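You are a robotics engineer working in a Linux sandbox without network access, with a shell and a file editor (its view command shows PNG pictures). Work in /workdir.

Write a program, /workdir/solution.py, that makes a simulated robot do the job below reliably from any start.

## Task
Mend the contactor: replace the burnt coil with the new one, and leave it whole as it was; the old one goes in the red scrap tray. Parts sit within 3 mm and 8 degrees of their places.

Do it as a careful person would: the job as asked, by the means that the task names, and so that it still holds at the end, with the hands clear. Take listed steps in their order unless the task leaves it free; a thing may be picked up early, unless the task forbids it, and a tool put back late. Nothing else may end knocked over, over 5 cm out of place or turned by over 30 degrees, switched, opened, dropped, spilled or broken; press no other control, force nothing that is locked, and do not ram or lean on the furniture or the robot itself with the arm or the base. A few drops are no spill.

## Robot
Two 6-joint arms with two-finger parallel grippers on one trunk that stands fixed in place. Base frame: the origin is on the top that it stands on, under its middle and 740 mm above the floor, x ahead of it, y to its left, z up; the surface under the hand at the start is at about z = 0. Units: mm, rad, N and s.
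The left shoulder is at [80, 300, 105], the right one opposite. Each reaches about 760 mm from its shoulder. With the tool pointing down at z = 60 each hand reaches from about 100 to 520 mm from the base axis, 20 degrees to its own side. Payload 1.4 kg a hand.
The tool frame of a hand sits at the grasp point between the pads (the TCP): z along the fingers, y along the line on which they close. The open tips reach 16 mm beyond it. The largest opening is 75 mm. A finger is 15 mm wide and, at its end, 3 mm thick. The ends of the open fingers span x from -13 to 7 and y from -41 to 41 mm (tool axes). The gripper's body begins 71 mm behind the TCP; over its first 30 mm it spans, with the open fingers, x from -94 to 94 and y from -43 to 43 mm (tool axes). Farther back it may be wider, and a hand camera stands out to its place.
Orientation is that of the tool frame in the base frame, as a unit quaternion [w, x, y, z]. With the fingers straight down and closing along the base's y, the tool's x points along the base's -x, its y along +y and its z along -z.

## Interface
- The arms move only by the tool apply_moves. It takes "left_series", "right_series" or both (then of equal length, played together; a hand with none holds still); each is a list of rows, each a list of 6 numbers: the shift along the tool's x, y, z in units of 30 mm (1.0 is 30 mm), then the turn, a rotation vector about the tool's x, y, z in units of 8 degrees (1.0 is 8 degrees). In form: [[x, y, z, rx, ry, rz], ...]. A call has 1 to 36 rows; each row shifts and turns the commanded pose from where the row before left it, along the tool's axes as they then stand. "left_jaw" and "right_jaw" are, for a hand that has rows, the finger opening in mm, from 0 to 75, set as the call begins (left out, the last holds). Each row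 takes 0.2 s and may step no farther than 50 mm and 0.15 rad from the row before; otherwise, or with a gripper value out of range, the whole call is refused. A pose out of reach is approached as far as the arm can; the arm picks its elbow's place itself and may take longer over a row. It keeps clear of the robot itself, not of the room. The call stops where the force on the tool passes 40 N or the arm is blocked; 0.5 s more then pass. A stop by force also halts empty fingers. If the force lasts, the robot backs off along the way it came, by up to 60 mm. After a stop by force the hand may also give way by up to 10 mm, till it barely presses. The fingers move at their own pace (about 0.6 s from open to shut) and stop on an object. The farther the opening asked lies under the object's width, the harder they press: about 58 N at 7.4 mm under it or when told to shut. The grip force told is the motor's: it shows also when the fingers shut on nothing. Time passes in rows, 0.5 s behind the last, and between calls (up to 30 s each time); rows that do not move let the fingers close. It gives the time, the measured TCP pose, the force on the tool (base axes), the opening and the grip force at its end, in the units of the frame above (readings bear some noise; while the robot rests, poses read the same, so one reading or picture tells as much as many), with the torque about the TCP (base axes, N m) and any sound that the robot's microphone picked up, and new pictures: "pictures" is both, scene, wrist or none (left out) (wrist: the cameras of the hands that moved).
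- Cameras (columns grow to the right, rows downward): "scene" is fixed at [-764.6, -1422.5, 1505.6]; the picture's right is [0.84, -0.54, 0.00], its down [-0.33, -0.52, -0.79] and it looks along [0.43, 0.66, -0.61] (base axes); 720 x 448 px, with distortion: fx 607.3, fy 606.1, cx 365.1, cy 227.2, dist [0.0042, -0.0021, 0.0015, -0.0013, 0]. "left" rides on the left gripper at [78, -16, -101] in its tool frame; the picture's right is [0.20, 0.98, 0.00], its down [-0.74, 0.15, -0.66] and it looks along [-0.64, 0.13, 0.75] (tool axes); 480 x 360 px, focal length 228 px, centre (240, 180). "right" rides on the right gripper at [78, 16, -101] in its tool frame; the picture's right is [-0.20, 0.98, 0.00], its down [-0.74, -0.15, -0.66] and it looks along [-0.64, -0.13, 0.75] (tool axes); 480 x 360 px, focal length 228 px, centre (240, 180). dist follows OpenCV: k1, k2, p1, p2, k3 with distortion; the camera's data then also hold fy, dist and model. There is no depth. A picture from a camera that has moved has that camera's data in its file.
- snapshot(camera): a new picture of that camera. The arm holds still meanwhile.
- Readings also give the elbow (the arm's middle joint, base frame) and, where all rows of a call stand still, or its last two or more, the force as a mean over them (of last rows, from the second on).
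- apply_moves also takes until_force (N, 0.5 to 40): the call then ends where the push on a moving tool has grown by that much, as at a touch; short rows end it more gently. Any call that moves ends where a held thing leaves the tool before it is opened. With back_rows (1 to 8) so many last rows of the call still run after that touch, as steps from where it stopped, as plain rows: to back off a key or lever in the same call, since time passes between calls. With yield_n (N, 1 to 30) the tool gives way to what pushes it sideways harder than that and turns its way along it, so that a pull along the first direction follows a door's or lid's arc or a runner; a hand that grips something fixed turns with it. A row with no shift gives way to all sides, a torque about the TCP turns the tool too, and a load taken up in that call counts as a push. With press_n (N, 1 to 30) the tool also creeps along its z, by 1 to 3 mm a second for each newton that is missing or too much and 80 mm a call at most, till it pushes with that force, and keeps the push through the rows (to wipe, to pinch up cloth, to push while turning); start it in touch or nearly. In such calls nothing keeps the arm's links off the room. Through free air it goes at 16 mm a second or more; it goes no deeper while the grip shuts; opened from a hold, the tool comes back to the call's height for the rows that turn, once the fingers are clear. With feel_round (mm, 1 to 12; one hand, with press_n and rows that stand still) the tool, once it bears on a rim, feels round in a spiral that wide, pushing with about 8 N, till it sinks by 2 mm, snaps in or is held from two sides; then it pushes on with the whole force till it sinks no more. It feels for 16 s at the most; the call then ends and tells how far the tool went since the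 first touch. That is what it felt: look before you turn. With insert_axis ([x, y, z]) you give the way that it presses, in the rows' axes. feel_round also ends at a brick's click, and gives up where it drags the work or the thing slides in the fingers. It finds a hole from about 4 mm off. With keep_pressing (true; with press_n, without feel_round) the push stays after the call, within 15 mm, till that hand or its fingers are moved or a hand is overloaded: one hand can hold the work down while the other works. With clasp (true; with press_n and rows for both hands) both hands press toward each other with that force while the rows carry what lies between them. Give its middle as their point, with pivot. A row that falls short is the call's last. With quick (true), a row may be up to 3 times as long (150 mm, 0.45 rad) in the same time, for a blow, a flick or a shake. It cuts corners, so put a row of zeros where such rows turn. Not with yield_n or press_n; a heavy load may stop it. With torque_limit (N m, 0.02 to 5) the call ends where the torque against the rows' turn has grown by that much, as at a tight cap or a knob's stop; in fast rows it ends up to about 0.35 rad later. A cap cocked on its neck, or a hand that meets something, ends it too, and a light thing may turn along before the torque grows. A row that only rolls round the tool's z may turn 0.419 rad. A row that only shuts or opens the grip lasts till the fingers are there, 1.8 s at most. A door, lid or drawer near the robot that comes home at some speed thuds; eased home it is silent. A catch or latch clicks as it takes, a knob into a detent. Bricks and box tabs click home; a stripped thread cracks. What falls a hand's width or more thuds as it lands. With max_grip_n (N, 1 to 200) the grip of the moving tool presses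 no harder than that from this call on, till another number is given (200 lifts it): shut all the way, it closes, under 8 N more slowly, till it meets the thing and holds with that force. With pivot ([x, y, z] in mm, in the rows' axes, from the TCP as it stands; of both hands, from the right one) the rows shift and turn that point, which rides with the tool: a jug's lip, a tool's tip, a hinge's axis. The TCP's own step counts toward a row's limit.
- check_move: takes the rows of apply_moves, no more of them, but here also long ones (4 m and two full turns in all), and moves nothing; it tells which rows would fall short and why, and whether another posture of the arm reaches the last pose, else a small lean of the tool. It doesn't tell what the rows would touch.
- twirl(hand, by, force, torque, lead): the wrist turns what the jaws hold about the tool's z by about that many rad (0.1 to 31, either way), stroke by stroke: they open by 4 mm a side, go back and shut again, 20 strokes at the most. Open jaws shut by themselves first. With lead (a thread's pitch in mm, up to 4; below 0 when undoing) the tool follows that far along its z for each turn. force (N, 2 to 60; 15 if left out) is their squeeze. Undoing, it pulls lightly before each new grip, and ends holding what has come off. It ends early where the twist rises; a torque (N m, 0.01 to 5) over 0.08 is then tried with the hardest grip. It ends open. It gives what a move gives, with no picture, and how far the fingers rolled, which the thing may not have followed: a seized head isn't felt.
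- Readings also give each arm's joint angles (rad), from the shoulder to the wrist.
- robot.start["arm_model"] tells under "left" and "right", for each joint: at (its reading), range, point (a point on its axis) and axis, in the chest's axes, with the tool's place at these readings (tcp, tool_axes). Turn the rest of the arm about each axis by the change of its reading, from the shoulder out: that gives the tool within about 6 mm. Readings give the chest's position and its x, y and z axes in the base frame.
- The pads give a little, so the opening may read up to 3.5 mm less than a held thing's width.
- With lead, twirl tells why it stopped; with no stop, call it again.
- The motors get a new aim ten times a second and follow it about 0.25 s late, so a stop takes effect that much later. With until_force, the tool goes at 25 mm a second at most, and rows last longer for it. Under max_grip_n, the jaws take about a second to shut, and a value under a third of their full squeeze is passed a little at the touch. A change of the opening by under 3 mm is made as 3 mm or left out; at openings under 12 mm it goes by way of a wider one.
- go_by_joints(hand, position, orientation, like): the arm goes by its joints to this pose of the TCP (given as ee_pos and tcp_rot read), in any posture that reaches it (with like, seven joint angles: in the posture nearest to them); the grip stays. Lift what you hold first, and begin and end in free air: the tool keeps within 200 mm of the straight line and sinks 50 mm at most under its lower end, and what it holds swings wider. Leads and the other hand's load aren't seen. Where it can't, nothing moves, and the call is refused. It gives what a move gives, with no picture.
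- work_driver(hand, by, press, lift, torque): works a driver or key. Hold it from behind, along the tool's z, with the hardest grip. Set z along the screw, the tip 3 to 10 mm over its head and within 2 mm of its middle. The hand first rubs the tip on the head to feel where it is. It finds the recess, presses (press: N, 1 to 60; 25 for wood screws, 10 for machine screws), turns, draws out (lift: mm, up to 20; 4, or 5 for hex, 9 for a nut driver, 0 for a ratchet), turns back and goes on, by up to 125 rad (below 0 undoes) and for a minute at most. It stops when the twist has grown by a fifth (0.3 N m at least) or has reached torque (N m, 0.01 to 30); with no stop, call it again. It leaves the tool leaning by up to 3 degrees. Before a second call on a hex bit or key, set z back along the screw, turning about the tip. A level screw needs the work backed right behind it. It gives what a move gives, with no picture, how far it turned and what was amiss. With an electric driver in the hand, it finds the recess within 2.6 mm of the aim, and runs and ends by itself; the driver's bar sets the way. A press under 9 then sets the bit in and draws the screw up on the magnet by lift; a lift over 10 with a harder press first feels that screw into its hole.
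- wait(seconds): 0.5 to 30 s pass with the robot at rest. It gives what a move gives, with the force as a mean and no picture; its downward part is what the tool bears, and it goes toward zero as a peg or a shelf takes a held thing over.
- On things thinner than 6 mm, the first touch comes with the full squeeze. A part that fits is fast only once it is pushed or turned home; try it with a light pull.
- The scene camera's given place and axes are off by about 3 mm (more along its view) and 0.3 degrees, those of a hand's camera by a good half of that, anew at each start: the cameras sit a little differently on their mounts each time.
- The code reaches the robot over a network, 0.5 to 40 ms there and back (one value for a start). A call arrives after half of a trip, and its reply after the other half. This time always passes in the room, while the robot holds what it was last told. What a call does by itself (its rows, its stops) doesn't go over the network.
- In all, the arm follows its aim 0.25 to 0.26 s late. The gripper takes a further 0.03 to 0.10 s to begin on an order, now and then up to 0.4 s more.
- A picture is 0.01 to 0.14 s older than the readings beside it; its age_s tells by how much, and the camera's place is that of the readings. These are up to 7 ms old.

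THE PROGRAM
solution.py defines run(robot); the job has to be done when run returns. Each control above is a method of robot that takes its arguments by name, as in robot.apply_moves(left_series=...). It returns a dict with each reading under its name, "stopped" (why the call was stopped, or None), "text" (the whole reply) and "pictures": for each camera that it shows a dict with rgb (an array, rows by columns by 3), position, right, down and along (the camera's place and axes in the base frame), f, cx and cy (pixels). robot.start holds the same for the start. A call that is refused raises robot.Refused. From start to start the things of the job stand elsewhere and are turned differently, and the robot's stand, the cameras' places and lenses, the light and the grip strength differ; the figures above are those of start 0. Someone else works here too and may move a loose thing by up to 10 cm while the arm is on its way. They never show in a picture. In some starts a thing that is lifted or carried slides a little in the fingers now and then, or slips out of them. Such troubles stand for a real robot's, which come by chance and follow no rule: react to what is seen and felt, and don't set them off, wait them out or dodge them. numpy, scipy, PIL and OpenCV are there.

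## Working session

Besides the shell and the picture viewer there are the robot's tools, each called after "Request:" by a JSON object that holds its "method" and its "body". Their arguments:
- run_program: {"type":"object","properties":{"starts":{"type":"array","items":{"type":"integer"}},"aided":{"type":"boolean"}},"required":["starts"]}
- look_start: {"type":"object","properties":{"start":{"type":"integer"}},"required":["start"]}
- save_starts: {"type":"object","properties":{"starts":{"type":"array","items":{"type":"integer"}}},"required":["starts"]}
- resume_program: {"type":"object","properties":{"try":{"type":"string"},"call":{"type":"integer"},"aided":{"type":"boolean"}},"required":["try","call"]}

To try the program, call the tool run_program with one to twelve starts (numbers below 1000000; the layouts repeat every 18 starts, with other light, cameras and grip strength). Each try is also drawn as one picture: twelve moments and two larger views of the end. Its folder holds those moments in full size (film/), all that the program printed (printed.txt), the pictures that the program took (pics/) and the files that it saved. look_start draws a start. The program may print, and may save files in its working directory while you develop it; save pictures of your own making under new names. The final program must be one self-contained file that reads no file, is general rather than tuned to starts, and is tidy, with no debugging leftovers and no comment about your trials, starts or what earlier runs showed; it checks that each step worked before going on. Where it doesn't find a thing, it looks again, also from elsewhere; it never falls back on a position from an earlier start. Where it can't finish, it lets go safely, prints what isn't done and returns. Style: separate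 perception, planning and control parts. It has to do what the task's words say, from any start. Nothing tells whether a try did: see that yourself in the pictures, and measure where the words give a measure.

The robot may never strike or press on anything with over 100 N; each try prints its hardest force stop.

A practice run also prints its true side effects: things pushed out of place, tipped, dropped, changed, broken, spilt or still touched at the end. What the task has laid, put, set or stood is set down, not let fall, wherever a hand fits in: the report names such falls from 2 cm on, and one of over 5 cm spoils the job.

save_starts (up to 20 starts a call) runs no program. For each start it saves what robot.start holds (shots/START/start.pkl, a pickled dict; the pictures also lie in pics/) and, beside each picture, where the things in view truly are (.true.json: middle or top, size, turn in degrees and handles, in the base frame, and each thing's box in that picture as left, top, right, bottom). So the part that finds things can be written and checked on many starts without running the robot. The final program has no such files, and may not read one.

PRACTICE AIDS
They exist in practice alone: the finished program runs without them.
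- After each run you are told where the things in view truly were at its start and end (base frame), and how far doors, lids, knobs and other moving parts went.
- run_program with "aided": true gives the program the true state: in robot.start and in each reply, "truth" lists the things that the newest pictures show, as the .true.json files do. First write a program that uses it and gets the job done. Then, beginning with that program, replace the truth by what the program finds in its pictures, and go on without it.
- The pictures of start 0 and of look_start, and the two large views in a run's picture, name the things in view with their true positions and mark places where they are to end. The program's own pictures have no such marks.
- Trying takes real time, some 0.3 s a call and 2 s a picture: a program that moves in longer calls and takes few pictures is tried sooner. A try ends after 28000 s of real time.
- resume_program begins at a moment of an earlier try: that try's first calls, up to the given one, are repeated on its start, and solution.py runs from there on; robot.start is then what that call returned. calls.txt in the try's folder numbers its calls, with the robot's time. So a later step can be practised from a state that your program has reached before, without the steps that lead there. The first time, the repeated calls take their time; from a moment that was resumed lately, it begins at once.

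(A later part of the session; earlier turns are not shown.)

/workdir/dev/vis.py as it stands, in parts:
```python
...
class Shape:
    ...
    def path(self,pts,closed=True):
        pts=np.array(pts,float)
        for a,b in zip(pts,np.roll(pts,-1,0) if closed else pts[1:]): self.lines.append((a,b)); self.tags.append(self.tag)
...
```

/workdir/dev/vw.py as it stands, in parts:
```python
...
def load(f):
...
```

```bash
cd /workdir && dev/lg 024_start2 706 862 150 | grep -v -E "> (rise|feel_down|bear_down|feasible|carry|release|grasp|take|bring|back_off|approach|line_up)| view |50 None|plan cost" | awk '!/d=\[1\.[0-9]+ .* 3\.[67][0-9]*\]/ || /HEARD|STOP/' | head -120
```

```text
[708] move left 15r d=[-33.84 -4.74 -58.31] -> [364.9 97.7 94.8] F[-5.2 -0.1 -1. ] w57.7 g51.8 
[709] move left 9r d=[-18.96 -5.11 -40.2 ] -> [366.5 98.5 128.1] F[-0.3 0.7 -3.2] w57.7 g51.9 
[710] move left 5r d=[ 5.85 -0.27 5.96] -> [366.9 98.2 127.8] F[ 1.4 -1.1 -1.8] w57.7 g52.4 
[711] move left 5r d=[2.21 0.65 5.77] -> [367. 97.8 125.6] F[-0.5 0.7 -1.7] w57.7 g51.5 
[712] move left 4r d=[ 1.48 3.73 -0.15] -> [366.8 98.6 124.5] F[-2.4 0.3 -2.9] w57.7 g52.4 
[713] held cover TrueSLID q 0.54 n 525 change [1.2 3.69 0.47] [-0.65 0.73 1.58] rel [ 4.96 3.35 58.03] [ 0.23 1.55 -0.73] ERR [1.1 0.2 0.1] yaw 0.3
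[714] move left 5r d=[ 3.42 -4.64 0.49] -> [364.4 96.9 117. ] F[ 1. -1.2 -0.6] w57.7 g52.2 
[715] move left 4r d=[ 1.43 -2.07 -0.66] -> [363.2 96. 117.2] F[ 1.5 -0.6 -2. ] w57.7 g51.9 
[716] move left 5r d=[3.98 2.17 4.28] -> [361.5 96.8 115.8] F[-0.2 -0.5 -3.2] w57.7 g51.9 
[717] held cover True q 0.63 n 533 change [-0.1 0.41 -0.44] [-0.92 -0.14 0.09] rel [-0.17 0.97 48.86] [ 0.18 0.76 -0.54] ERR [ 0.4 -0.2 -0.1] yaw 0.5
[718] move left 5r d=[-6.82 -0.88 -2.91] -> [363.2 95.8 119.2] F[-1.6 1. -3.1] w57.7 g51.8 
[719] held cover True q 0.63 n 531 change [0.08 0.01 0.17] [ 0.03 0.1 -0.02] rel [ 1.42 0.19 52.34] [ 0.26 0.72 -0.04] ERR [ 1. -0. 0.4] yaw -0.0
[720] move left 4r d=[ 1.66 -0.36 -1.93] -> [362.8 95.9 118.5] F[ 1.2 -2.6 -0.5] w57.7 g52.0 
[721] held cover True q 0.61 n 532 change [ 0.06 -0. 0.16] [ 0.03 0.1 -0.04] rel [ 1.74 -0.12 50.53] [-0.18 0.26 -0.28] ERR [0.9 0. 0.6] yaw 0.7
[722] move left 5r d=[2.88 3.99 4.49] -> [362.1 97.2 116.9] F[ 0.7 -0.4 -2.1] w57.7 g51.4 
[723] held cover True q 0.61 n 530 change [-0.14 0.01 -0.31] [-0.06 -0.17 0.02] rel [ 0.05 0.72 49.45] [-0.21 0.56 -0.09] ERR [ 0.5 -0.1 0.5] yaw -0.1
[723] > sink 0 left
[724] move left 9r d=[10.25 0.91 24.05] uf6 -> [365.3 97.5 96.5] F[-1.2 0. 0.6] w57.7 g52.1 
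[725] move left 4r d=[1.79 0.52 3.54] -> [363.6 96.2 94.1] F[-1.2 -0.5 1.9] w57.7 g51.3 
[726] move left 4r d=[1.79 0.52 3.54] -> [363.7 96.2 93.9] F[-2.3 -0.5 7.4] w57.7 g52.0 
[727] held cover True q 0.62 n 533 change [-0.03 0.59 -0.1 ] [-0.16 0.05 0.24] rel [ 1.22 0.19 27.72] [ 0.02 1.26 -0.26] ERR [0.2 0.2 0.8] yaw -0.3
[727] > snap left
[728] move left 4r d=[1.79 0.52 3.54] -> [363.6 96.5 93.6] F[-3.6 -0.2 9.6] w57.7 g51.4 
[729] move left 4r d=[1.79 0.52 3.54] -> [363.4 96.8 93.2] F[-3.7 -0.6 11.8] w57.7 g51.4 
[730] move left 4r d=[1.79 0.52 3.54] -> [363.3 97. 92.9] F[-6.1 -0.7 12.5] w57.7 g51.8 
[731] move left 4r d=[1.79 0.52 3.54] -> [363.3 97.1 92.7] F[-7.7 -1.3 14. ] w57.7 g51.8 
[732] move left 4r d=[1.79 0.52 3.54] -> [363.6 97.2 92.4] F[-7.2 -0.4 17.4] w57.7 g51.7 
[733] move left 4r d=[1.79 0.52 3.54] -> [363.6 97.4 92.2] F[-8.7 0.4 19.9] w57.7 g51.3 
[734] move left 4r d=[1.79 0.52 3.54] -> [363.7 97.5 92. ] F[-10.4 -0.2 20.9] w57.7 g52.1 
[735] move left 4r d=[1.79 0.52 3.54] -> [363.8 97.6 92. ] F[-11.9 0.7 22.2] w57.7 g51.7 
[736] move left 4r d=[1.79 0.52 3.54] -> [363.7 98. 89.3] F[-11.9 0.4 22.7] w57.7 g51.5 
[737] move left 4r d=[1.79 0.52 3.54] -> [363.7 98.1 88.2] F[-13.1 0.9 25.4] w57.7 g51.5 
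[738] move left 4r d=[1.79 0.52 3.54] -> [363.8 98.1 87.9] F[-14.2 0.3 27.7] w57.7 g51.9 
[739] move left 4r d=[1.79 0.52 3.54] -> [364. 98.1 87.6] F[-16.7 0.7 30.4] w57.7 g52.0 
[740] move left 4r d=[1.79 0.52 3.54] -> [364.2 98.1 87.2] F[-19.1 1.4 31.9] w57.7 g51.9 
[741] move left 4r d=[1.79 0.52 3.54] -> [363.1 97.5 93.5] F[-1.1 0.3 2.5] w57.7 g51.6 STOP stopped in row 4 (left hand): the force on the tool passed
[742] move left 4r d=[2.32 0.33 3.24] -> [363.1 97.3 93.6] F[-2.3 0.2 6.1] w57.7 g51.6 
[743] move left 4r d=[2.32 0.33 3.24] -> [362.9 97.5 93.4] F[-3.3 0. 9.1] w57.7 g51.8 
[744] move left 4r d=[2.32 0.33 3.24] -> [362.8 97.3 93. ] F[-3.8 -0.5 10.5] w57.7 g51.9 
[745] move left 4r d=[2.32 0.33 3.24] -> [362.5 97.4 92.9] F[-5.5 -0.5 13.2] w57.7 g52.3 
[746] move left 8r d=[-18.89 -0.17 -15.75] -> [368.6 101.7 97.6] F[-3.3 1.2 1.3] w57.7 g51.6 
[747] move left 8r d=[-21.59 -3.24 -29.83] -> [370.5 108.6 117.9] F[-0.4 -0.6 -3.8] w57.7 g51.9 
[748] move left 6r d=[4.71 3.13 5.51] -> [372.1 107.6 116.9] F[ 3.2 -2.1 -1. ] w57.7 g52.1 
[749] move left 6r d=[0.56 0.36 1.01] -> [371.2 107.8 116.3] F[ 0.4 -0.1 -1.8] w57.7 g51.8 
[750] move left 6r d=[-0.84 0.06 0.26] -> [372.8 107.7 115.5] F[ 2.1 -1.7 -1.6] w57.7 g52.1 
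[751] held cover TrueSLID q 0.56 n 546 change [ 0.2 3.11 -0.01] [-1.39 0.48 1.52] rel [ 0.16 2. 52.17] [-9.27 10.15 2.22] ERR [-0.3 0.2 -0. ] yaw -0.6
[752] move left 7r d=[ 9.66 -6.66 3.07] -> [365.5 101. 109.1] F[ 1.1 -1.1 -1.5] w57.7 g52.3 
[753] move left 6r d=[ 0.61 0.28 -0.43] -> [364.1 101.1 109.2] F[ 2. -1.2 -1.6] w57.7 g51.5 
[754] move left 5r d=[ 0.55 -0.4 -0.31] -> [364.2 100.8 109.5] F[ 1.8 -2.4 -2.2] w57.7 g52.3 
[755] move left 5r d=[ 0.39 -0.09 0.15] -> [364. 100.7 109. ] F[ 0.5 -0.4 -2.4] w57.7 g52.2 
[756] held cover True q 0.60 n 546 change [-0.03 -0.07 0.01] [ 0.03 0.01 -0.01] rel [-2.18 1.95 43.49] [-3.36 5.26 1.13] ERR [ 0.8 -0.4 0.3] yaw 1.0
[757] move left 5r d=[4.31 1.02 4.14] -> [363.7 101. 106.4] F[ 1.4 -0.4 -1.5] w57.7 g52.1 
[758] move left 5r d=[ 1.1 -1.23 0.7 ] -> [362.8 99.7 104.2] F[ 1.1 -1.2 -1.5] w57.7 g51.6 
[759] move left 5r d=[0.93 0.75 0.56] -> [362.5 99.7 103.7] F[ 1.7 -1.2 -2. ] w57.7 g51.5 
[760] move left 5r d=[ 0.59 -0.48 -0.04] -> [362.4 99.4 104.2] F[ 1. -0.3 -2.8] w57.7 g51.5 
[761] held cover True q 0.60 n 546 change [ 0. -0.02 0.03] [ 0.01 0.01 -0.05] rel [-3.58 1.81 38.63] [-2.82 5.01 0.65] ERR [ 0.3 -0. 0.5] yaw 0.5
[762] move left 5r d=[ 0.89 -2.18 -0.2 ] -> [362.4 98.6 104.1] F[ 3.1 -1.1 -0.8] w57.7 g51.6 
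[763] move left 5r d=[-0.41 0.37 0.17] -> [362.3 98.5 104.2] F[ 2. -0.5 -1.8] w57.7 g51.7 
[764] move left 5r d=[ 0.58 -1.46 -0.09] -> [362.3 97.3 104.4] F[ 2.3 -0.3 -1.7] w57.7 g51.6 
[765] move left 5r d=[0.14 0.89 0.04] -> [362.2 97.4 104.2] F[ 2.3 -0.5 -2.1] w57.7 g51.6 
[766] held cover True q 0.60 n 548 change [ 0.01 -0. -0. ] [ 0. 0. -0.01] rel [-3.26 -0.23 38.48] [-2.84 4.75 0.16] ERR [ 0.4 -0. 0.3] yaw 1.0
[767] move left 5r d=[-0.39 -0.88 0.16] -> [362. 96.7 104.2] F[ 1.5 -1. -2. ] w57.7 g51.7 
[768] move left 5r d=[0.15 0.72 0.03] -> [361.9 96.9 104.2] F[ 1. -1.3 -1. ] w57.7 g52.2 
[769] move left 5r d=[-0.06 -0.13 0.11] -> [362.4 97.8 103.8] F[ 1.8 -0.7 -1.8] w57.7 g52.0 
[770] move left 5r d=[ 0.8 -0.53 -0.17] -> [362.1 96.9 103.6] F[ 2.1 0.2 -1. ] w57.7 g51.9 
[771] held cover True q 0.60 n 546 change [-0.02 -0.01 0.03] [-0.01 -0. -0.02] rel [-3.02 -0.57 37.92] [-2.79 4.6 0.37] ERR [0.5 0.6 0.8] yaw 1.3
[772] move left 5r d=[ 0.18 -1.96 -0.49] -> [361.6 95.8 104.2] F[ 1.1 -1.1 -2.4] w57.7 g52.2 
[773] move left 5r d=[ 0.46 0.02 -0.18] -> [361.5 95.5 104.1] F[ 2.2 -0.4 -2.1] w57.7 g51.8 
[774] move left 5r d=[ 0.2 -0.23 -0.01] -> [361.7 95.6 104. ] F[ 1. -0.9 -1.8] w57.7 g51.5 
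[775] move left 5r d=[ 0.51 -1.07 -0.13] -> [361.5 94.6 104.3] F[ 1.1 -0.2 -2.5] w57.7 g51.9 
[776] held cover True q 0.58 n 546 change [ 0.03 -0.02 -0.02] [ 0.04 0.01 -0.01] rel [-3.79 -2.53 38.41] [-2.67 4.39 0.16] ERR [0.6 0.5 0.3] yaw 1.1
[777] move left 5r d=[ 0.63 -0.09 -0.13] -> [361.1 94.3 104. ] F[ 1. -1.3 -2. ] w57.7 g52.2 
[778] move left 5r d=[ 0.9 -1.03 0.4 ] -> [361. 93.8 104. ] F[ 1.4 -0.6 -1.8] w57.7 g51.4 
[779] move left 5r d=[ 0.42 0.06 -0.2 ] -> [361. 93.8 103.9] F[ 1.4 -0.6 -1. ] w57.7 g52.2 
[780] move left 5r d=[-0.14 -0.23 0.03] -> [361.1 93.8 104. ] F[ 0.9 -0.2 -1.6] w57.7 g51.8 
[781] held cover True q 0.61 n 546 change [-0.02 -0. 0.01] [-0.02 -0. -0.01] rel [-3.44 -3.05 38.16] [-2.25 3.99 -0.08] ERR [0.6 0.7 0.1] yaw 0.8
[782] move left 5r d=[0.17 0.46 0.07] -> [361. 94. 103.5] F[ 1.9 -1.7 -1.8] w57.7 g51.6 
[783] move left 5r d=[ 0.15 -0.09 -0.05] -> [361. 93.6 103.4] F[ 1.7 -0.5 -1.4] w57.7 g51.7 
[784] move left 5r d=[-0.15 0.34 0.03] -> [361.2 93.7 103.4] F[ 1.5 0.5 -2.5] w57.7 g52.3 
[785] move left 5r d=[ 0.15 -0.09 -0.03] -> [361.1 94.1 103.2] F[ 0.7 -1.3 -2.1] w57.7 g51.4 
[785] > sink 0 left
[786] move left 7r d=[ 8. 1.81 13.25] uf6 -> [363.2 96.2 95.8] F[1. 0.1 1.4] w57.7 g51.8 
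[787] move left 4r d=[2.26 0.51 3.26] -> [363. 96. 95.2] F[-0.6 -0.2 4.4] w57.7 g52.0 
[788] move left 4r d=[2.26 0.51 3.26] -> [362.8 96.2 94.9] F[-1.5 -0.6 5.5] w57.7 g51.8 
[789] held cover True q 0.61 n 546 change [ 0.01 -0.07 -0.01] [ 0.02 -0.03 0.01] rel [ 0.7 0.2 29.41] [-2.04 2.07 0.34] ERR [ 0.3 -0.2 0.4] yaw 0.3
[789] > snap left
[790] move left 4r d=[2.26 0.51 3.26] -> [362.5 96.7 94.5] F[-3. -0.3 6.7] w57.7 g51.3 
[791] move left 4r d=[2.26 0.51 3.26] -> [362.4 96.9 94.1] F[-2.7 -0.5 8.9] w57.7 g51.9 
[792] move left 4r d=[2.26 0.51 3.26] -> [362.3 97. 93.4] F[-4.8 -0.1 11. ] w57.7 g51.5 
[793] move left 4r d=[2.26 0.51 3.26] -> [362.3 97.1 93.2] F[-5.1 1.6 14.6] w57.7 g51.4 
[794] move left 4r d=[2.26 0.51 3.26] -> [362.3 97.3 93. ] F[-6.8 1.2 14.9] w57.7 g51.8 
[795] move left 4r d=[2.26 0.51 3.26] -> [362.3 97.6 92.9] F[-7.4 1.6 16. ] w57.7 g51.7 
[796] move left 4r d=[2.26 0.51 3.26] -> [362.3 97.9 92.7] F[-7.5 1.2 19.3] w57.7 g52.1 
[797] move left 4r d=[2.26 0.51 3.26] -> [362.2 97.4 92.3] F[-9.2 1.4 22. ] w57.7 g52.4 
[798] move left 4r d=[2.26 0.51 3.26] -> [362.2 97.9 90.5] F[-11.1 1.5 23.4] w57.7 g52.1 
[799] move left 4r d=[2.26 0.51 3.26] -> [362.3 98. 88.4] F[-11.2 2.6 23.1] w57.7 g50.9 
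[800] move left 4r d=[2.26 0.51 3.26] -> [362.3 97.7 87.9] F[-12.6 2.3 26.8] w57.7 g51.9 
[801] move left 4r d=[2.26 0.51 3.26] -> [362.1 97.6 87.6] F[-14.5 3.4 28.2] w57.7 g51.8 
[802] move left 4r d=[2.26 0.51 3.26] -> [362.2 97.6 87.3] F[-16.4 3.4 31.7] w57.7 g51.7 
[803] move left 4r d=[2.26 0.51 3.26] -> [362.6 97.1 86.8] F[-17.2 3.3 32.1] w57.7 g52.1 
[804] move left 4r d=[2.26 0.51 3.26] -> [363.2 97.7 92.8] F[-2.2 -0.1 2.8] w58.0 g52.5 STOP stopped in row 4 (left hand): the force on the tool passe
[805] move left 4r d=[2.54 0.42 3.06] -> [363.1 97.3 92.9] F[-2.7 0.9 5.5] w57.7 g52.5 
[806] move left 4r d=[2.54 0.42 3.06] -> [363.1 97.3 92.7] F[-4.7 0.2 9.5] w57.7 g51.7 
[807] move left 4r d=[2.54 0.42 3.06] -> [363. 97.4 92.4] F[-4.8 0.3 11.5] w57.7 g52.3 
[808] move left 6r d=[-13.06 -6.13 -10.68] -> [366. 98.3 94.9] F[-1.6 1.2 2.4] w57.7 g52.1 
[809] move left 8r d=[-22.38 -5.39 -24.96] -> [365.9 97.7 112.3] F[-0.3 0.2 -3.4] w57.7 g52.7 
[810] move left 5r d=[6.32 2.08 4.85] -> [365.2 97.2 109.1] F[ 1.1 0.2 -1.8] w57.7 g52.6 
[811] move left 5r d=[0.77 0.46 0.7 ] -> [365.4 97.3 109. ] F[ 1. -0.3 -1.8] w57.7 g52.2 
[812] move left 5r d=[ 0.09 -0.08 -0.08] -> [365.1 96.7 109.2] F[ 1.4 0.4 -1.6] w57.7 g52.6 
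[813] held cover TrueSLID q 0.57 n 502 change [-0.2 4.29 -2.96] [-2.06 -0.65 2.77] rel [-4.05 -4.44 45.62] [-5.57 7.06 -3.04] ERR [-0.5 -1.3 1.1] yaw 
[814] move left 5r d=[ 7.56 -1.74 2.08] -> [361.2 94.1 103.9] F[ 2.5 -0.6 -1.2] w57.7 g52.3 
[815] move left 5r d=[0.92 0.18 0.2 ] -> [360.9 93.8 102.8] F[ 1.8 -0.2 -2.2] w57.7 g52.2 
[816] move left 5r d=[ 0.92 -0.55 0.19] -> [360.9 93.7 102.3] F[ 2.5 -0.6 -1.2] w57.7 g51.8 
[817] move left 5r d=[-0.57 0.03 0.06] -> [360.7 93.4 102.3] F[ 1.9 -0.3 -1.5] w57.7 g52.3 
[818] held cover True q 0.57 n 502 change [-0.07 0.09 -0.19] [ 0.02 -0.15 -0.1 ] rel [-4.04 -4.82 37.29] [-2. 3.51 -0.81] ERR [-0.3 -1.3 0.2] yaw -1.9
[819] move left 5r d=[ 2.27 -0.04 1.37] -> [360.5 93.5 101.2] F[ 2.7 -2. -1.9] w57.7 g52.2 
[820] move left 5r d=[0.31 1.03 0.49] -> [360.1 93. 101.2] F[ 1. 0. -2.6] w57.7 g51.2 
[821] move left 5r d=[ 0.33 -0.53 -0.35] -> [360.1 93.1 101.1] F[ 1.4 -0.5 -2.1] w57.7 g52.1 
[822] move left 5r d=[ 0.06 -0.21 -0.1 ] -> [360. 92.7 100.8] F[ 1.4 -0.6 -1.4] w57.7 g51.7 
[823] held cover True q 0.57 n 502 change [-0.04 -0.03 -0.04] [ 0.01 -0.04 -0.03] rel [-3.99 -5.04 35.92] [-1.58 2.99 -0.77] ERR [ 0.3 -1.8 0.9] yaw -
```

```bash
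cd /workdir/dev && cat vw.py; cat > t2.py <<'EOF'
import pickle,glob,sys,numpy as np
import core as c
for f in sorted(glob.glob('/workdir/runs/024_start2/vw/*.pkl')):
    n=int(f.split('/')[-1][:3])
    if n<520: continue
    d=pickle.load(open(f,'rb'))
    print(n,{k[:12]:(t['centre'],t['yaw']) for k,t in d['truth'].items() if k in('contact carrier','contactor cover')})
EOF
python t2.py
```

```text
"""load saved views"""
import sys,pickle,glob,types; sys.path.insert(0,'/workdir/dev')
import numpy as np, cv2, core as c
NAMES={'cover':'contactor cover','armature':'steel armature','scrap tray':'red scrap tray','leaflet':'contactor leaflet'}
def load(f):
    d=pickle.load(open(f,'rb')); pic=dict(d['pic']); pic['rgb']=cv2.imdecode(pic.pop('png'),1)
    bl=[]
    for planes,mats,T,slack,names in d['blockers']:
        sh=c.SHAPES[names[0]] if names else types.SimpleNamespace(planes=planes,materials=mats)
        bl.append(c.Body(sh,T,slack))
    v=c.View(pic,d['camera'],bl,d['doubt']); v.anchored=d['anchored']; v.side=f.split('_')[-1][:-4]
    w=d['world']
    for k,val in vars(c.World()).items():
        if not hasattr(w,k): setattr(w,k,val)
    return v,w,d['hands'],d['truth']
def hand(hs,side):
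    T,op,load,lp=hs[side]; return types.SimpleNamespace(pose=T,opening=op,load=load,load_pose=lp,side=side)
520 {'contactor co': ([440.0, 343.0, 44.0], -101.0), 'contact carr': ([352.0, 100.0, 92.0], -89.0)}
527 {'contactor co': ([440.0, 343.0, 44.0], -101.0), 'contact carr': ([351.0, 100.0, 91.0], -89.0)}
531 {'contactor co': ([440.0, 343.0, 44.0], -101.0), 'contact carr': ([351.0, 100.0, 91.0], -89.0)}
534 {'contactor co': ([440.0, 343.0, 44.0], -101.0), 'contact carr': ([351.0, 100.0, 91.0], -89.0)}
550 {'contactor co': ([440.0, 342.0, 44.0], -101.0), 'contact carr': ([351.0, 100.0, 91.0], -89.0)}
553 {'contactor co': ([440.0, 342.0, 44.0], -101.0), 'contact carr': ([351.0, 100.0, 91.0], -89.0)}
554 {'contactor co': ([440.0, 342.0, 44.0], -101.0), 'contact carr': ([351.0, 100.0, 91.0], -89.0)}
558 {'contactor co': ([440.0, 342.0, 44.0], -101.0), 'contact carr': ([351.0, 100.0, 91.0], -89.0)}
563 {'contactor co': ([440.0, 342.0, 44.0], -101.0), 'contact carr': ([351.0, 100.0, 91.0], -89.0)}
567 {'contactor co': ([440.0, 342.0, 44.0], -101.0), 'contact carr': ([351.0, 100.0, 91.0], -89.0)}
576 {'contactor co': ([338.0, 187.0, 157.0], -88.0), 'contact carr': ([351.0, 100.0, 91.0], -89.0)}
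578 {'contactor co': ([343.0, 115.0, 140.0], -89.0), 'contact carr': ([351.0, 87.0, 91.0], -89.0)}
583 {'contactor co': ([341.0, 112.0, 146.0], -89.0), 'contact carr': ([352.0, 82.0, 88.0], -89.0)}
588 {'contactor co': ([342.0, 116.0, 147.0], -89.0), 'contact carr': ([352.0, 81.0, 88.0], -89.0)}
593 {'contactor co': ([342.0, 115.0, 149.0], -88.0), 'contact carr': ([352.0, 81.0, 88.0], -89.0)}
598 {'contactor co': ([343.0, 113.0, 152.0], -89.0), 'contact carr': ([352.0, 81.0, 88.0], -89.0)}
603 {'contactor co': ([344.0, 109.0, 155.0], -90.0), 'contact carr': ([352.0, 81.0, 88.0], -89.0)}
608 {'contactor co': ([345.0, 108.0, 157.0], -90.0), 'contact carr': ([352.0, 81.0, 88.0], -89.0)}
615 {'contactor co': ([348.0, 101.0, 130.0], -90.0), 'contact carr': ([351.0, 70.0, 81.0], -89.0)}
620 {'contactor co': ([351.0, 103.0, 133.0], -89.0), 'contact carr': ([352.0, 69.0, 81.0], -88.0)}
625 {'contactor co': ([349.0, 105.0, 127.0], -90.0), 'contact carr': ([423.0, -40.0, 20.0], -43.0)}
630 {'contactor co': ([349.0, 105.0, 127.0], -90.0), 'contact carr': ([423.0, -40.0, 20.0], -43.0)}
635 {'contactor co': ([350.0, 104.0, 126.0], -90.0), 'contact carr': ([423.0, -40.0, 20.0], -43.0)}
640 {'contactor co': ([350.0, 105.0, 125.0], -90.0), 'contact carr': ([423.0, -40.0, 20.0], -43.0)}
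645 {'contactor co': ([350.0, 104.0, 124.0], -90.0), 'contact carr': ([423.0, -40.0, 20.0], -43.0)}
652 {'contactor co': ([354.0, 107.0, 106.0], -90.0), 'contact carr': ([423.0, -40.0, 20.0], -43.0)}
657 {'contactor co': ([354.0, 106.0, 106.0], -90.0), 'contact carr': ([423.0, -40.0, 20.0], -43.0)}
662 {'contactor co': ([353.0, 106.0, 106.0], -90.0), 'contact carr': ([423.0, -40.0, 20.0], -43.0)}
667 {'contactor co': ([351.0, 102.0, 98.0], -91.0), 'contact carr': ([423.0, -40.0, 20.0], -43.0)}
672 {'contactor co': ([352.0, 102.0, 99.0], -91.0), 'contact carr': ([423.0, -40.0, 20.0], -43.0)}
677 {'contactor co': ([352.0, 103.0, 99.0], -90.0), 'contact carr': ([423.0, -40.0, 20.0], -43.0)}
682 {'contactor co': ([354.0, 102.0, 98.0], -91.0), 'contact carr': ([423.0, -40.0, 20.0], -43.0)}
692 {'contactor co': ([351.0, 100.0, 71.0], -91.0), 'contact carr': ([423.0, -40.0, 20.0], -43.0)}
713 {'contactor co': ([355.0, 103.0, 102.0], -91.0), 'contact carr': ([423.0, -40.0, 20.0], -43.0)}
717 {'contactor co': ([350.0, 101.0, 93.0], -91.0), 'contact carr': ([423.0, -40.0, 20.0], -43.0)}
719 {'contactor co': ([351.0, 100.0, 96.0], -90.0), 'contact carr': ([423.0, -40.0, 20.0], -43.0)}
721 {'contactor co': ([351.0, 100.0, 94.0], -91.0), 'contact carr': ([423.0, -40.0, 20.0], -43.0)}
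723 {'contactor co': ([350.0, 101.0, 93.0], -90.0), 'contact carr': ([423.0, -40.0, 20.0], -43.0)}
727 {'contactor co': ([352.0, 100.0, 71.0], -90.0), 'contact carr': ([423.0, -40.0, 20.0], -43.0)}
751 {'contactor co': ([358.0, 109.0, 95.0], -88.0), 'contact carr': ([423.0, -40.0, 20.0], -43.0)}
756 {'contactor co': ([351.0, 105.0, 87.0], -90.0), 'contact carr': ([423.0, -40.0, 20.0], -43.0)}
761 {'contactor co': ([350.0, 104.0, 82.0], -90.0), 'contact carr': ([423.0, -40.0, 20.0], -43.0)}
766 {'contactor co': ([350.0, 102.0, 82.0], -91.0), 'contact carr': ([423.0, -40.0, 20.0], -43.0)}
771 {'contactor co': ([350.0, 101.0, 81.0], -91.0), 'contact carr': ([423.0, -40.0, 20.0], -43.0)}
776 {'contactor co': ([349.0, 99.0, 82.0], -91.0), 'contact carr': ([423.0, -40.0, 20.0], -43.0)}
781 {'contactor co': ([349.0, 98.0, 82.0], -91.0), 'contact carr': ([423.0, -40.0, 20.0], -43.0)}
789 {'contactor co': ([352.0, 102.0, 73.0], -90.0), 'contact carr': ([423.0, -40.0, 20.0], -43.0)}
813 {'contactor co': ([352.0, 101.0, 88.0], -91.0), 'contact carr': ([423.0, -40.0, 20.0], -43.0)}
818 {'contactor co': ([349.0, 98.0, 81.0], -89.0), 'contact carr': ([423.0, -40.0, 20.0], -43.0)}
823 {'contactor co': ([348.0, 98.0, 79.0], -89.0), 'contact carr': ([423.0, -40.0, 20.0], -43.0)}
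828 {'contactor co': ([348.0, 99.0, 78.0], -89.0), 'contact carr': ([423.0, -40.0, 20.0], -43.0)}
833 {'contactor co': ([348.0, 99.0, 78.0], -89.0), 'contact carr': ([423.0, -40.0, 20.0], -43.0)}
838 {'contactor co': ([348.0, 99.0, 78.0], -89.0), 'contact carr': ([423.0, -40.0, 20.0], -43.0)}
843 {'contactor co': ([348.0, 99.0, 78.0], -89.0), 'contact carr': ([423.0, -40.0, 20.0], -43.0)}
851 {'contactor co': ([351.0, 101.0, 72.0], -89.0), 'contact carr': ([423.0, -40.0, 20.0], -43.0)}
861 {'contactor co': ([350.0, 100.0, 70.0], -90.0), 'contact carr': ([423.0, -40.0, 20.0], -43.0)}
```

```bash
cd /workdir && for r in runs/024_start* runs/023_start*; do echo "$r $(grep -c 'STOP' $r/log.txt) stops; snaps: $(grep -c '> snap ' $r/log.txt)"; grep -B3 -E "HEARD.*(snap|click)" $r/log.txt | grep move | sed -E 's/.*-> //; s/ +/ /g; s/ w5.*g5[0-9.]*//' | cut -c1-80 | tr '\n' '|'; echo; done; dev/lg 024_start2 843 862 150 | grep -E "move|held"
```

```text
runs/024_start1 1 stops; snaps: 1
[300.6 45. 88.1] F[-2.6 -0.9 8.6] |[300.5 45.1 87.8] F[-3. 0.5 10.9] |[300.4 44.8 86.7] F[-2.7 -3.1 12.5] HEARD snap |
runs/024_start11 0 stops; snaps: 1
[ 197.5 -189.2 81.3] F[-0.3 0.5 9.5] w57.6 g49.2 |[ 197.1 -189.7 80. ] F[-1.4 3.9 12.2] w57.6 g49.1 HEARD snap |
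runs/024_start12 7 stops; snaps: 1
[ 199. -100.6 81.4] F[ 1. -0.9 8.8] |[ 199. -100.5 80.3] F[ 2. 1.5 12.4] HEARD snap |
runs/024_start13 0 stops; snaps: 1
[299.2 44.5 86. ] F[-3.1 2.4 12.2] w57.6 g48.7 |[299.2 44.5 85.8] F[-2.3 -0.1 14.1] w57.6 g49.2 |[299.2 44.6 85.7] F[-2.8 1.2 16.5] w57.6 g48.7 |[299.7 44.2 84.1] F[-4.7 -2.5 16.2] w57.6 g48.6 HEARD snap |
runs/024_start14 1 stops; snaps: 1
[281.7 -69.1 86.8] F[ 0.3 -0.6 9.7] |[281.5 -69.4 86.5] F[-1.1 -0.1 12.5] |[281.6 -68.9 85.3] F[-1.4 -1.7 10.8] HEARD snap |
runs/024_start16 0 stops; snaps: 1
[195.1 -87.9 85.9] F[ 0.6 -0.3 11.8] |[195.1 -87.9 84.6] F[-0.1 4.3 13.9] HEARD snap |
runs/024_start2 25 stops; snaps: 4
[362.1 95.8 92.1] F[-3.2 1.1 10.8] |[362.1 95.9 91.8] F[-4.9 1.2 13.1] |[362.3 96.2 91.6] F[-7.5 2.1 15.8] |[361.1 95.6 90.2] F[-8.9 -1.4 17.1] HEARD snap |
runs/024_start3 1 stops; snaps: 1
[300. 45.4 85. ] F[-2.1 -1.4 8.9] |[299.8 45.5 84.9] F[-1.5 -1.9 10.7] |[299.5 45.5 84.4] F[-2.6 1.1 12.9] |[299.8 45.3 83.4] F[-4.1 -3.5 16.4] HEARD snap |
runs/024_start4 0 stops; snaps: 1
[ 241.4 -114.6 91.7] F[-2.3 0.8 13. ] |[ 241.5 -114.8 91.1] F[-2.9 -1.2 14.4] |[ 241.5 -114.5 91. ] F[-4.5 0.9 14.5] |[ 241.4 -115.5 89.3] F[-6.1 -3.1 16.1] HEARD snap |
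runs/024_start7 1 stops; snaps: 1
[197.3 -49.2 78.6] F[-1. -0.7 9.9] |[197.7 -49.6 78.3] F[-2.7 -0.7 13. ] |[197.1 -49.9 77.5] F[-1.7 2.6 14.7] HEARD snap |
runs/024_start8 0 stops; snaps: 1
[ 252. -112. 79.5] F[ 0.8 -0.9 10.9] HEARD snap |
runs/024_start9 0 stops; snaps: 1
[299.1 52. 79.2] F[-1.3 -1.5 8.6] |[299. 52.5 79.1] F[-2.8 0.5 9.5] |[298.7 52.6 78.7] F[-3. 0.4 10.2] |[298.7 52. 77.7] F[-3.1 -3.4 13.4] HEARD snap |
runs/023_start0 17 stops; snaps: 1
[301.4 54.9 81.6] F[-1.5 0.6 8.9] |[301.1 55.2 81.4] F[-0.7 -0.4 9.7] |[301.4 55.4 81.2] F[-1.8 0. 11. ] |[301. 55.2 79.5] F[-1.9 -2.9 12.6] HEARD snap |
runs/023_start10 0 stops; snaps: 1
[296.3 38. 88. ] F[-1.5 -1.3 9.8] |[295.8 37.8 87.8] F[-2.1 0.5 12.2] |[295.9 38. 86.6] F[-2.6 -3.6 14.2] HEARD snap |
runs/023_start13 0 stops; snaps: 1
[298.9 44.8 88.7] F[-1.9 -0.7 9.1] w57.6 g48.9 |[298.8 45.1 88.4] F[-1.7 0.9 10.7] w57.6 g48.5 |[298.6 45.2 88.2] F[-1.9 0.1 11.9] w57.6 g48.4 |[298.7 44.7 87. ] F[-2.8 -3.3 13.5] w57.6 g49.4 HEARD snap |
runs/023_start14 2 stops; snaps: 1
[281.4 -70. 81.9] F[-1.1 -2.8 9.2] |[281.2 -69.9 81.7] F[-1.4 -1.8 11.5] |[281.2 -70.3 80.6] F[-0.2 -1.9 13.9] HEARD snap |
runs/023_start15 1 stops; snaps: 1
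[ 197.4 -202.2 79.2] F[-0.5 0.3 9.6] |[ 197.6 -202.1 77.8] F[-0.5 6.4 14.1] HEARD snap |
runs/023_start17 3 stops; snaps: 1
[208.1 -63.7 85.1] F[0.1 1.5 9.2] |[208.1 -63.6 84.8] F[ 0.6 0.2 12.3] |[208.7 -63.2 83.4] F[-2.1 0.3 12.5] HEARD snap |
runs/023_start3 4 stops; snaps: 1
[300.6 44.9 85.2] F[-1.8 -0.7 10.8] |[300.5 44.8 85. ] F[-2.5 0.4 11.3] |[299.9 45.3 84.8] F[-3.5 1.8 13.3] |[299.9 44.9 83.7] F[-3.6 -1.6 17.2] HEARD snap |
runs/023_start4 7 stops; snaps: 0

runs/023_start5 2 stops; snaps: 1
[ 300. -152.8 83.4] F[-1. 0.7 8.6] |[ 299.7 -153.1 83.6] F[-1. 0. 10.8] |[ 300.2 -153. 82.9] F[ 0. -0.9 12.3] |[ 300.6 -152.5 81.5] F[-2.7 5.4 15.4] HEARD snap |
runs/023_start6 0 stops; snaps: 1
[304.7 60.6 79.5] F[ 0.1 -0.1 10.7] |[304.7 60.6 79.4] F[ 0.2 -1.1 12.9] |[304.9 60.6 79.1] F[-2.3 0.7 15.6] |[305. 59.9 77.3] F[-3.7 -3.9 16.3] HEARD snap |
runs/023_start7 0 stops; snaps: 0

runs/023_start8 15 stops; snaps: 1
[ 252.5 -111.5 81. ] F[ 0.5 -0.8 12.1] HEARD snap |
[843] held cover True q 0.57 n 502 change [-0.07 0.02 -0.04] [-0. -0.02 -0.05] rel [-3.85 -3.12 34.87] [-1.52 2.99 -0.54] ERR [ 0.5 -1. 0.8] yaw -1.6
[844] move left 4r d=[-0.46 -0.42 -0.64] -> [360.1 94.6 100. ] F[ 0.8 -0.7 -1.5] w57.7 g51.7 
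[845] move left 4r d=[ 0.05 -0.03 -0.04] -> [360.1 94.6 100. ] F[ 1.6 -1.4 -1.9] w57.7 g52.3 
[846] move left 4r d=[ 0.05 -0.03 -0.04] -> [360.1 94.6 100. ] F[ 0.8 -0.5 -2.7] w57.7 g52.0 
[847] move left 4r d=[ 0.05 -0.03 -0.04] -> [360.2 94.7 100. ] F[ 0.8 0. -2.5] w57.7 g51.9 
[848] move left 7r d=[ 9.68 1.84 12.84] uf6 -> [362.4 95.4 93.7] F[0. 1.9 0.8] w57.7 g51.9 
[849] move left 4r d=[2.55 0.43 3.05] -> [362.2 95.5 93.3] F[-0.4 -0.5 3.7] w57.7 g51.7 
[850] move left 4r d=[2.55 0.43 3.05] -> [362.1 95.3 93. ] F[-1.1 0. 5.3] w57.7 g52.0 
[851] held cover True q 0.59 n 501 change [-0.06 -0.13 -0. ] [-0.01 -0.05 0.05] rel [ 0.12 -1.95 28.53] [-1.39 1.06 -0.56] ERR [-0.1 -1.9 0.6] yaw -1.
[852] move left 4r d=[2.55 0.43 3.05] -> [362.3 95.6 92.5] F[-3.6 0.9 9.3] w57.7 g51.6 
[853] move left 4r d=[2.55 0.43 3.05] -> [362.1 95.8 92.1] F[-3.2 1.1 10.8] w57.7 g51.1 
[854] move left 4r d=[2.55 0.43 3.05] -> [362.1 95.9 91.8] F[-4.9 1.2 13.1] w57.7 g51.6 
[855] move left 4r d=[2.55 0.43 3.05] -> [362.3 96.2 91.6] F[-7.5 2.1 15.8] w57.7 g52.0 
[856] move left 4r d=[2.55 0.43 3.05] -> [361.1 95.6 90.2] F[-8.9 -1.4 17.1] w57.7 g52.0 HEARD snap 
[857] move left 4r d=[2.55 0.43 3.05] -> [361.1 95.6 89.9] F[-9.5 0. 17.5] w57.7 g52.5 
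[858] move left 8r d=[-17.73 -3.7 -18.41] -> [361.4 95.7 91.4] F[-4.6 0.3 3.6] w57.7 g51.9 
[859] move left 4r d=[0. 0. 0.] {'left_jaw': 75.0} -> [361. 94.3 86.1] F[-0.6 0.9 -0.3] w74.8 g0.1 
[860] move left 9r d=[-49.92 -8.15 -64.56] -> [363.6 96. 159.4] F[-1.2 -0.5 -1.2] w74.8 g0.1 
[862] move left 18r d=[106.05 296.41 -91.73] -> [221.2 395.6 187.8] F[0.8 0.5 1.3] w74.8 g0.0 
```

```bash
cd /workdir && cat > dev/t.py <<'EOF'
import pickle,numpy as np,sys,glob
np.set_printoptions(precision=1,suppress=True,linewidth=200)
for f in sorted(glob.glob('/workdir/runs/024*/moves.pkl')):
    M=pickle.load(open(f,'rb'))
    for side in('left','right'):
        D=[np.degrees(m['c1']-m['r1']) for m in M if m['side']==side and np.abs(m['r1']-m['r0']).max()>.15]
        st=[m['n'] for m in M if m['side']==side and not np.allclose(m['c1'],m['cmds'][-1])]
        print(f.split('/')[-2],side,len(D),'max',np.abs(D).max(0),'stops',st[:12])
EOF
python dev/t.py; cat dev/raw.py dev/crop.py dev/ov.py
```

```text
024_start1 left 33 max [1.  1.4 1.7 1.2 0.9 0.8] stops []
024_start1 right 24 max [0.5 0.9 1.  1.4 0.7 0.8] stops [164]
024_start11 left 4 max [0.4 0.7 0.7 0.4 0.6 0.6] stops []
024_start11 right 49 max [0.7 0.7 1.4 0.9 0.9 1. ] stops []
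024_start12 left 15 max [0.7 1.  2.3 1.2 0.7 0.9] stops []
024_start12 right 35 max [2.1 2.1 1.2 1.1 1.9 2.1] stops [105, 200, 209, 224, 233, 244]
024_start13 left 30 max [0.5 1.  1.1 1.3 0.9 0.8] stops []
024_start13 right 8 max [0.7 0.8 0.9 0.9 0.7 0.8] stops []
024_start14 left 4 max [0.7 0.6 0.6 0.7 0.7 0.8] stops []
024_start14 right 42 max [0.8 1.6 1.3 1.5 0.7 0.9] stops [29]
024_start16 left 12 max [0.8 0.9 0.9 0.8 0.8 1.1] stops []
024_start16 right 31 max [1.3 1.3 1.1 0.8 0.8 1.2] stops []
024_start2 left 63 max [ 4.9  6.9  9.8 12.7  8.3  1.9] stops [193, 194, 219, 220, 245, 246, 271, 272, 295, 296, 320, 321]
024_start2 right 15 max [0.3 1.3 1.5 1.5 0.8 0.7] stops []
024_start3 left 26 max [1.3 1.2 1.6 1.2 1.1 1.3] stops []
024_start3 right 18 max [0.6 1.1 1.5 1.  0.8 0.8] stops [102]
024_start4 left 14 max [0.6 1.3 1.4 2.7 1.6 0.6] stops []
024_start4 right 26 max [0.6 1.1 0.8 0.8 0.7 0.8] stops []
024_start7 left 17 max [1.8 1.5 1.8 1.  1.8 1. ] stops []
024_start7 right 27 max [0.8 1.3 0.9 1.5 0.8 1.1] stops [97]
024_start8 left 2 max [0.6 0.2 0.3 0.5 0.6 0.4] stops []
024_start8 right 36 max [0.7 1.2 1.5 1.  0.7 0.7] stops []
024_start9 left 31 max [1.3 1.8 1.3 1.9 1.  1.4] stops []
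024_start9 right 8 max [0.5 0.9 0.7 1.  0.6 0.4] stops []
"""raw.py run n... : montage of saved raw views"""
import sys,glob,pickle,cv2,numpy as np
run=glob.glob('/workdir/runs/'+sys.argv[1])[0]; ims=[]
for n in sys.argv[2:]:
    for f in sorted(glob.glob(f'{run}/vw/{int(n):03d}_*.pkl')):
        d=pickle.load(open(f,'rb')); im=cv2.imdecode(d['pic']['png'],1)[:,:,::-1].copy()
        im=cv2.resize(im,(600,450),interpolation=cv2.INTER_CUBIC); cv2.putText(im,f.split('/')[-1][:-4],(5,20),0,.6,(0,0,255),2); ims.append(im)
while len(ims)%3: ims.append(np.zeros_like(ims[0]))
cv2.imwrite('/tmp/v.png',np.vstack([np.hstack(ims[i:i+3]) for i in range(0,len(ims),3)]))
import sys,glob,cv2,numpy as np
# crop.py run x0 y0 x1 y1 scale cols patterns...
run=sys.argv[1]; x0,y0,x1,y1=map(int,sys.argv[2:6]); k=float(sys.argv[6]); cols=int(sys.argv[7])
d=glob.glob(f'/workdir/runs/{run}*')[0]
fs=[f for p in sys.argv[8:] for f in sorted(glob.glob(f'{d}/ov/{p}*'))]
ims=[]
for f in fs:
    im=cv2.resize(cv2.imread(f)[y0:y1,x0:x1],None,fx=k,fy=k,interpolation=cv2.INTER_CUBIC)
    cv2.putText(im,f.split('/')[-1][:-4],(5,18),0,.55,(255,255,255),2); ims.append(im)
while len(ims)%cols: ims.append(ims[0]*0)
cv2.imwrite('/tmp/v.png',np.vstack([np.hstack(ims[i:i+cols]) for i in range(0,len(ims),cols)]))
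import sys,glob,cv2,numpy as np
# usage: ov.py run pattern [pattern...] [-cN] [-kSCALE]
run=sys.argv[1]; cols=2; k=1; pats=[]
for a in sys.argv[2:]:
    if a.startswith('-c'): cols=int(a[2:])
    elif a.startswith('-k'): k=float(a[2:])
    else: pats.append(a)
d=glob.glob(f'/workdir/runs/{run}*')[0] if not run.startswith('/') else run
fs=[f for p in pats for f in sorted(glob.glob(f'{d}/ov/{p}*'))]
ims=[]
for f in fs:
    im=cv2.imread(f); im=cv2.resize(im,(int(960*k),int(720*k)),interpolation=cv2.INTER_AREA)
    cv2.putText(im,f.split('/')[-1][:-4],(5,18),0,.55,(255,255,255),2); ims.append(im)
while len(ims)%cols: ims.append(ims[0]*0)
cv2.imwrite('/tmp/v.png',np.vstack([np.hstack(ims[i:i+cols]) for i in range(0,len(ims),cols)]))
print(len(fs))
```

```bash
cd /workdir && ls runs/024_start9/vw | tail -14; python - <<'EOF'
import glob,pickle,cv2,numpy as np
fs=['/workdir/runs/024_start2/vw/%s_left.pkl'%n for n in (576,578,861)]
g=sorted(glob.glob('/workdir/runs/024_start9/vw/*'))
import sys; sys.path.insert(0,'/workdir/dev')
held=[f for f in g if any(h[2]=='cover' for h in pickle.load(open(f,'rb'))['hands'].values()) and int(f.split('/')[-1][:3])>100]
fs+= [held[1],held[2],g[-1]]
ims=[]
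for f in fs:
    d=pickle.load(open(f,'rb')); im=cv2.imdecode(d['pic']['png'],1)[:,:,::-1].copy()
    im=cv2.resize(im,(600,450),interpolation=cv2.INTER_CUBIC); cv2.putText(im,f[14:-4],(5,20),0,.6,(0,0,255),2); ims.append(im)
cv2.imwrite('/tmp/v.png',np.vstack([np.hstack(ims[i:i+3]) for i in range(0,len(ims),3)]))
EOF
```

```text
160_left.pkl
162_left.pkl
166_left.pkl
170_left.pkl
174_left.pkl
178_left.pkl
185_left.pkl
187_left.pkl
189_left.pkl
191_left.pkl
193_left.pkl
195_left.pkl
199_left.pkl
208_left.pkl
```

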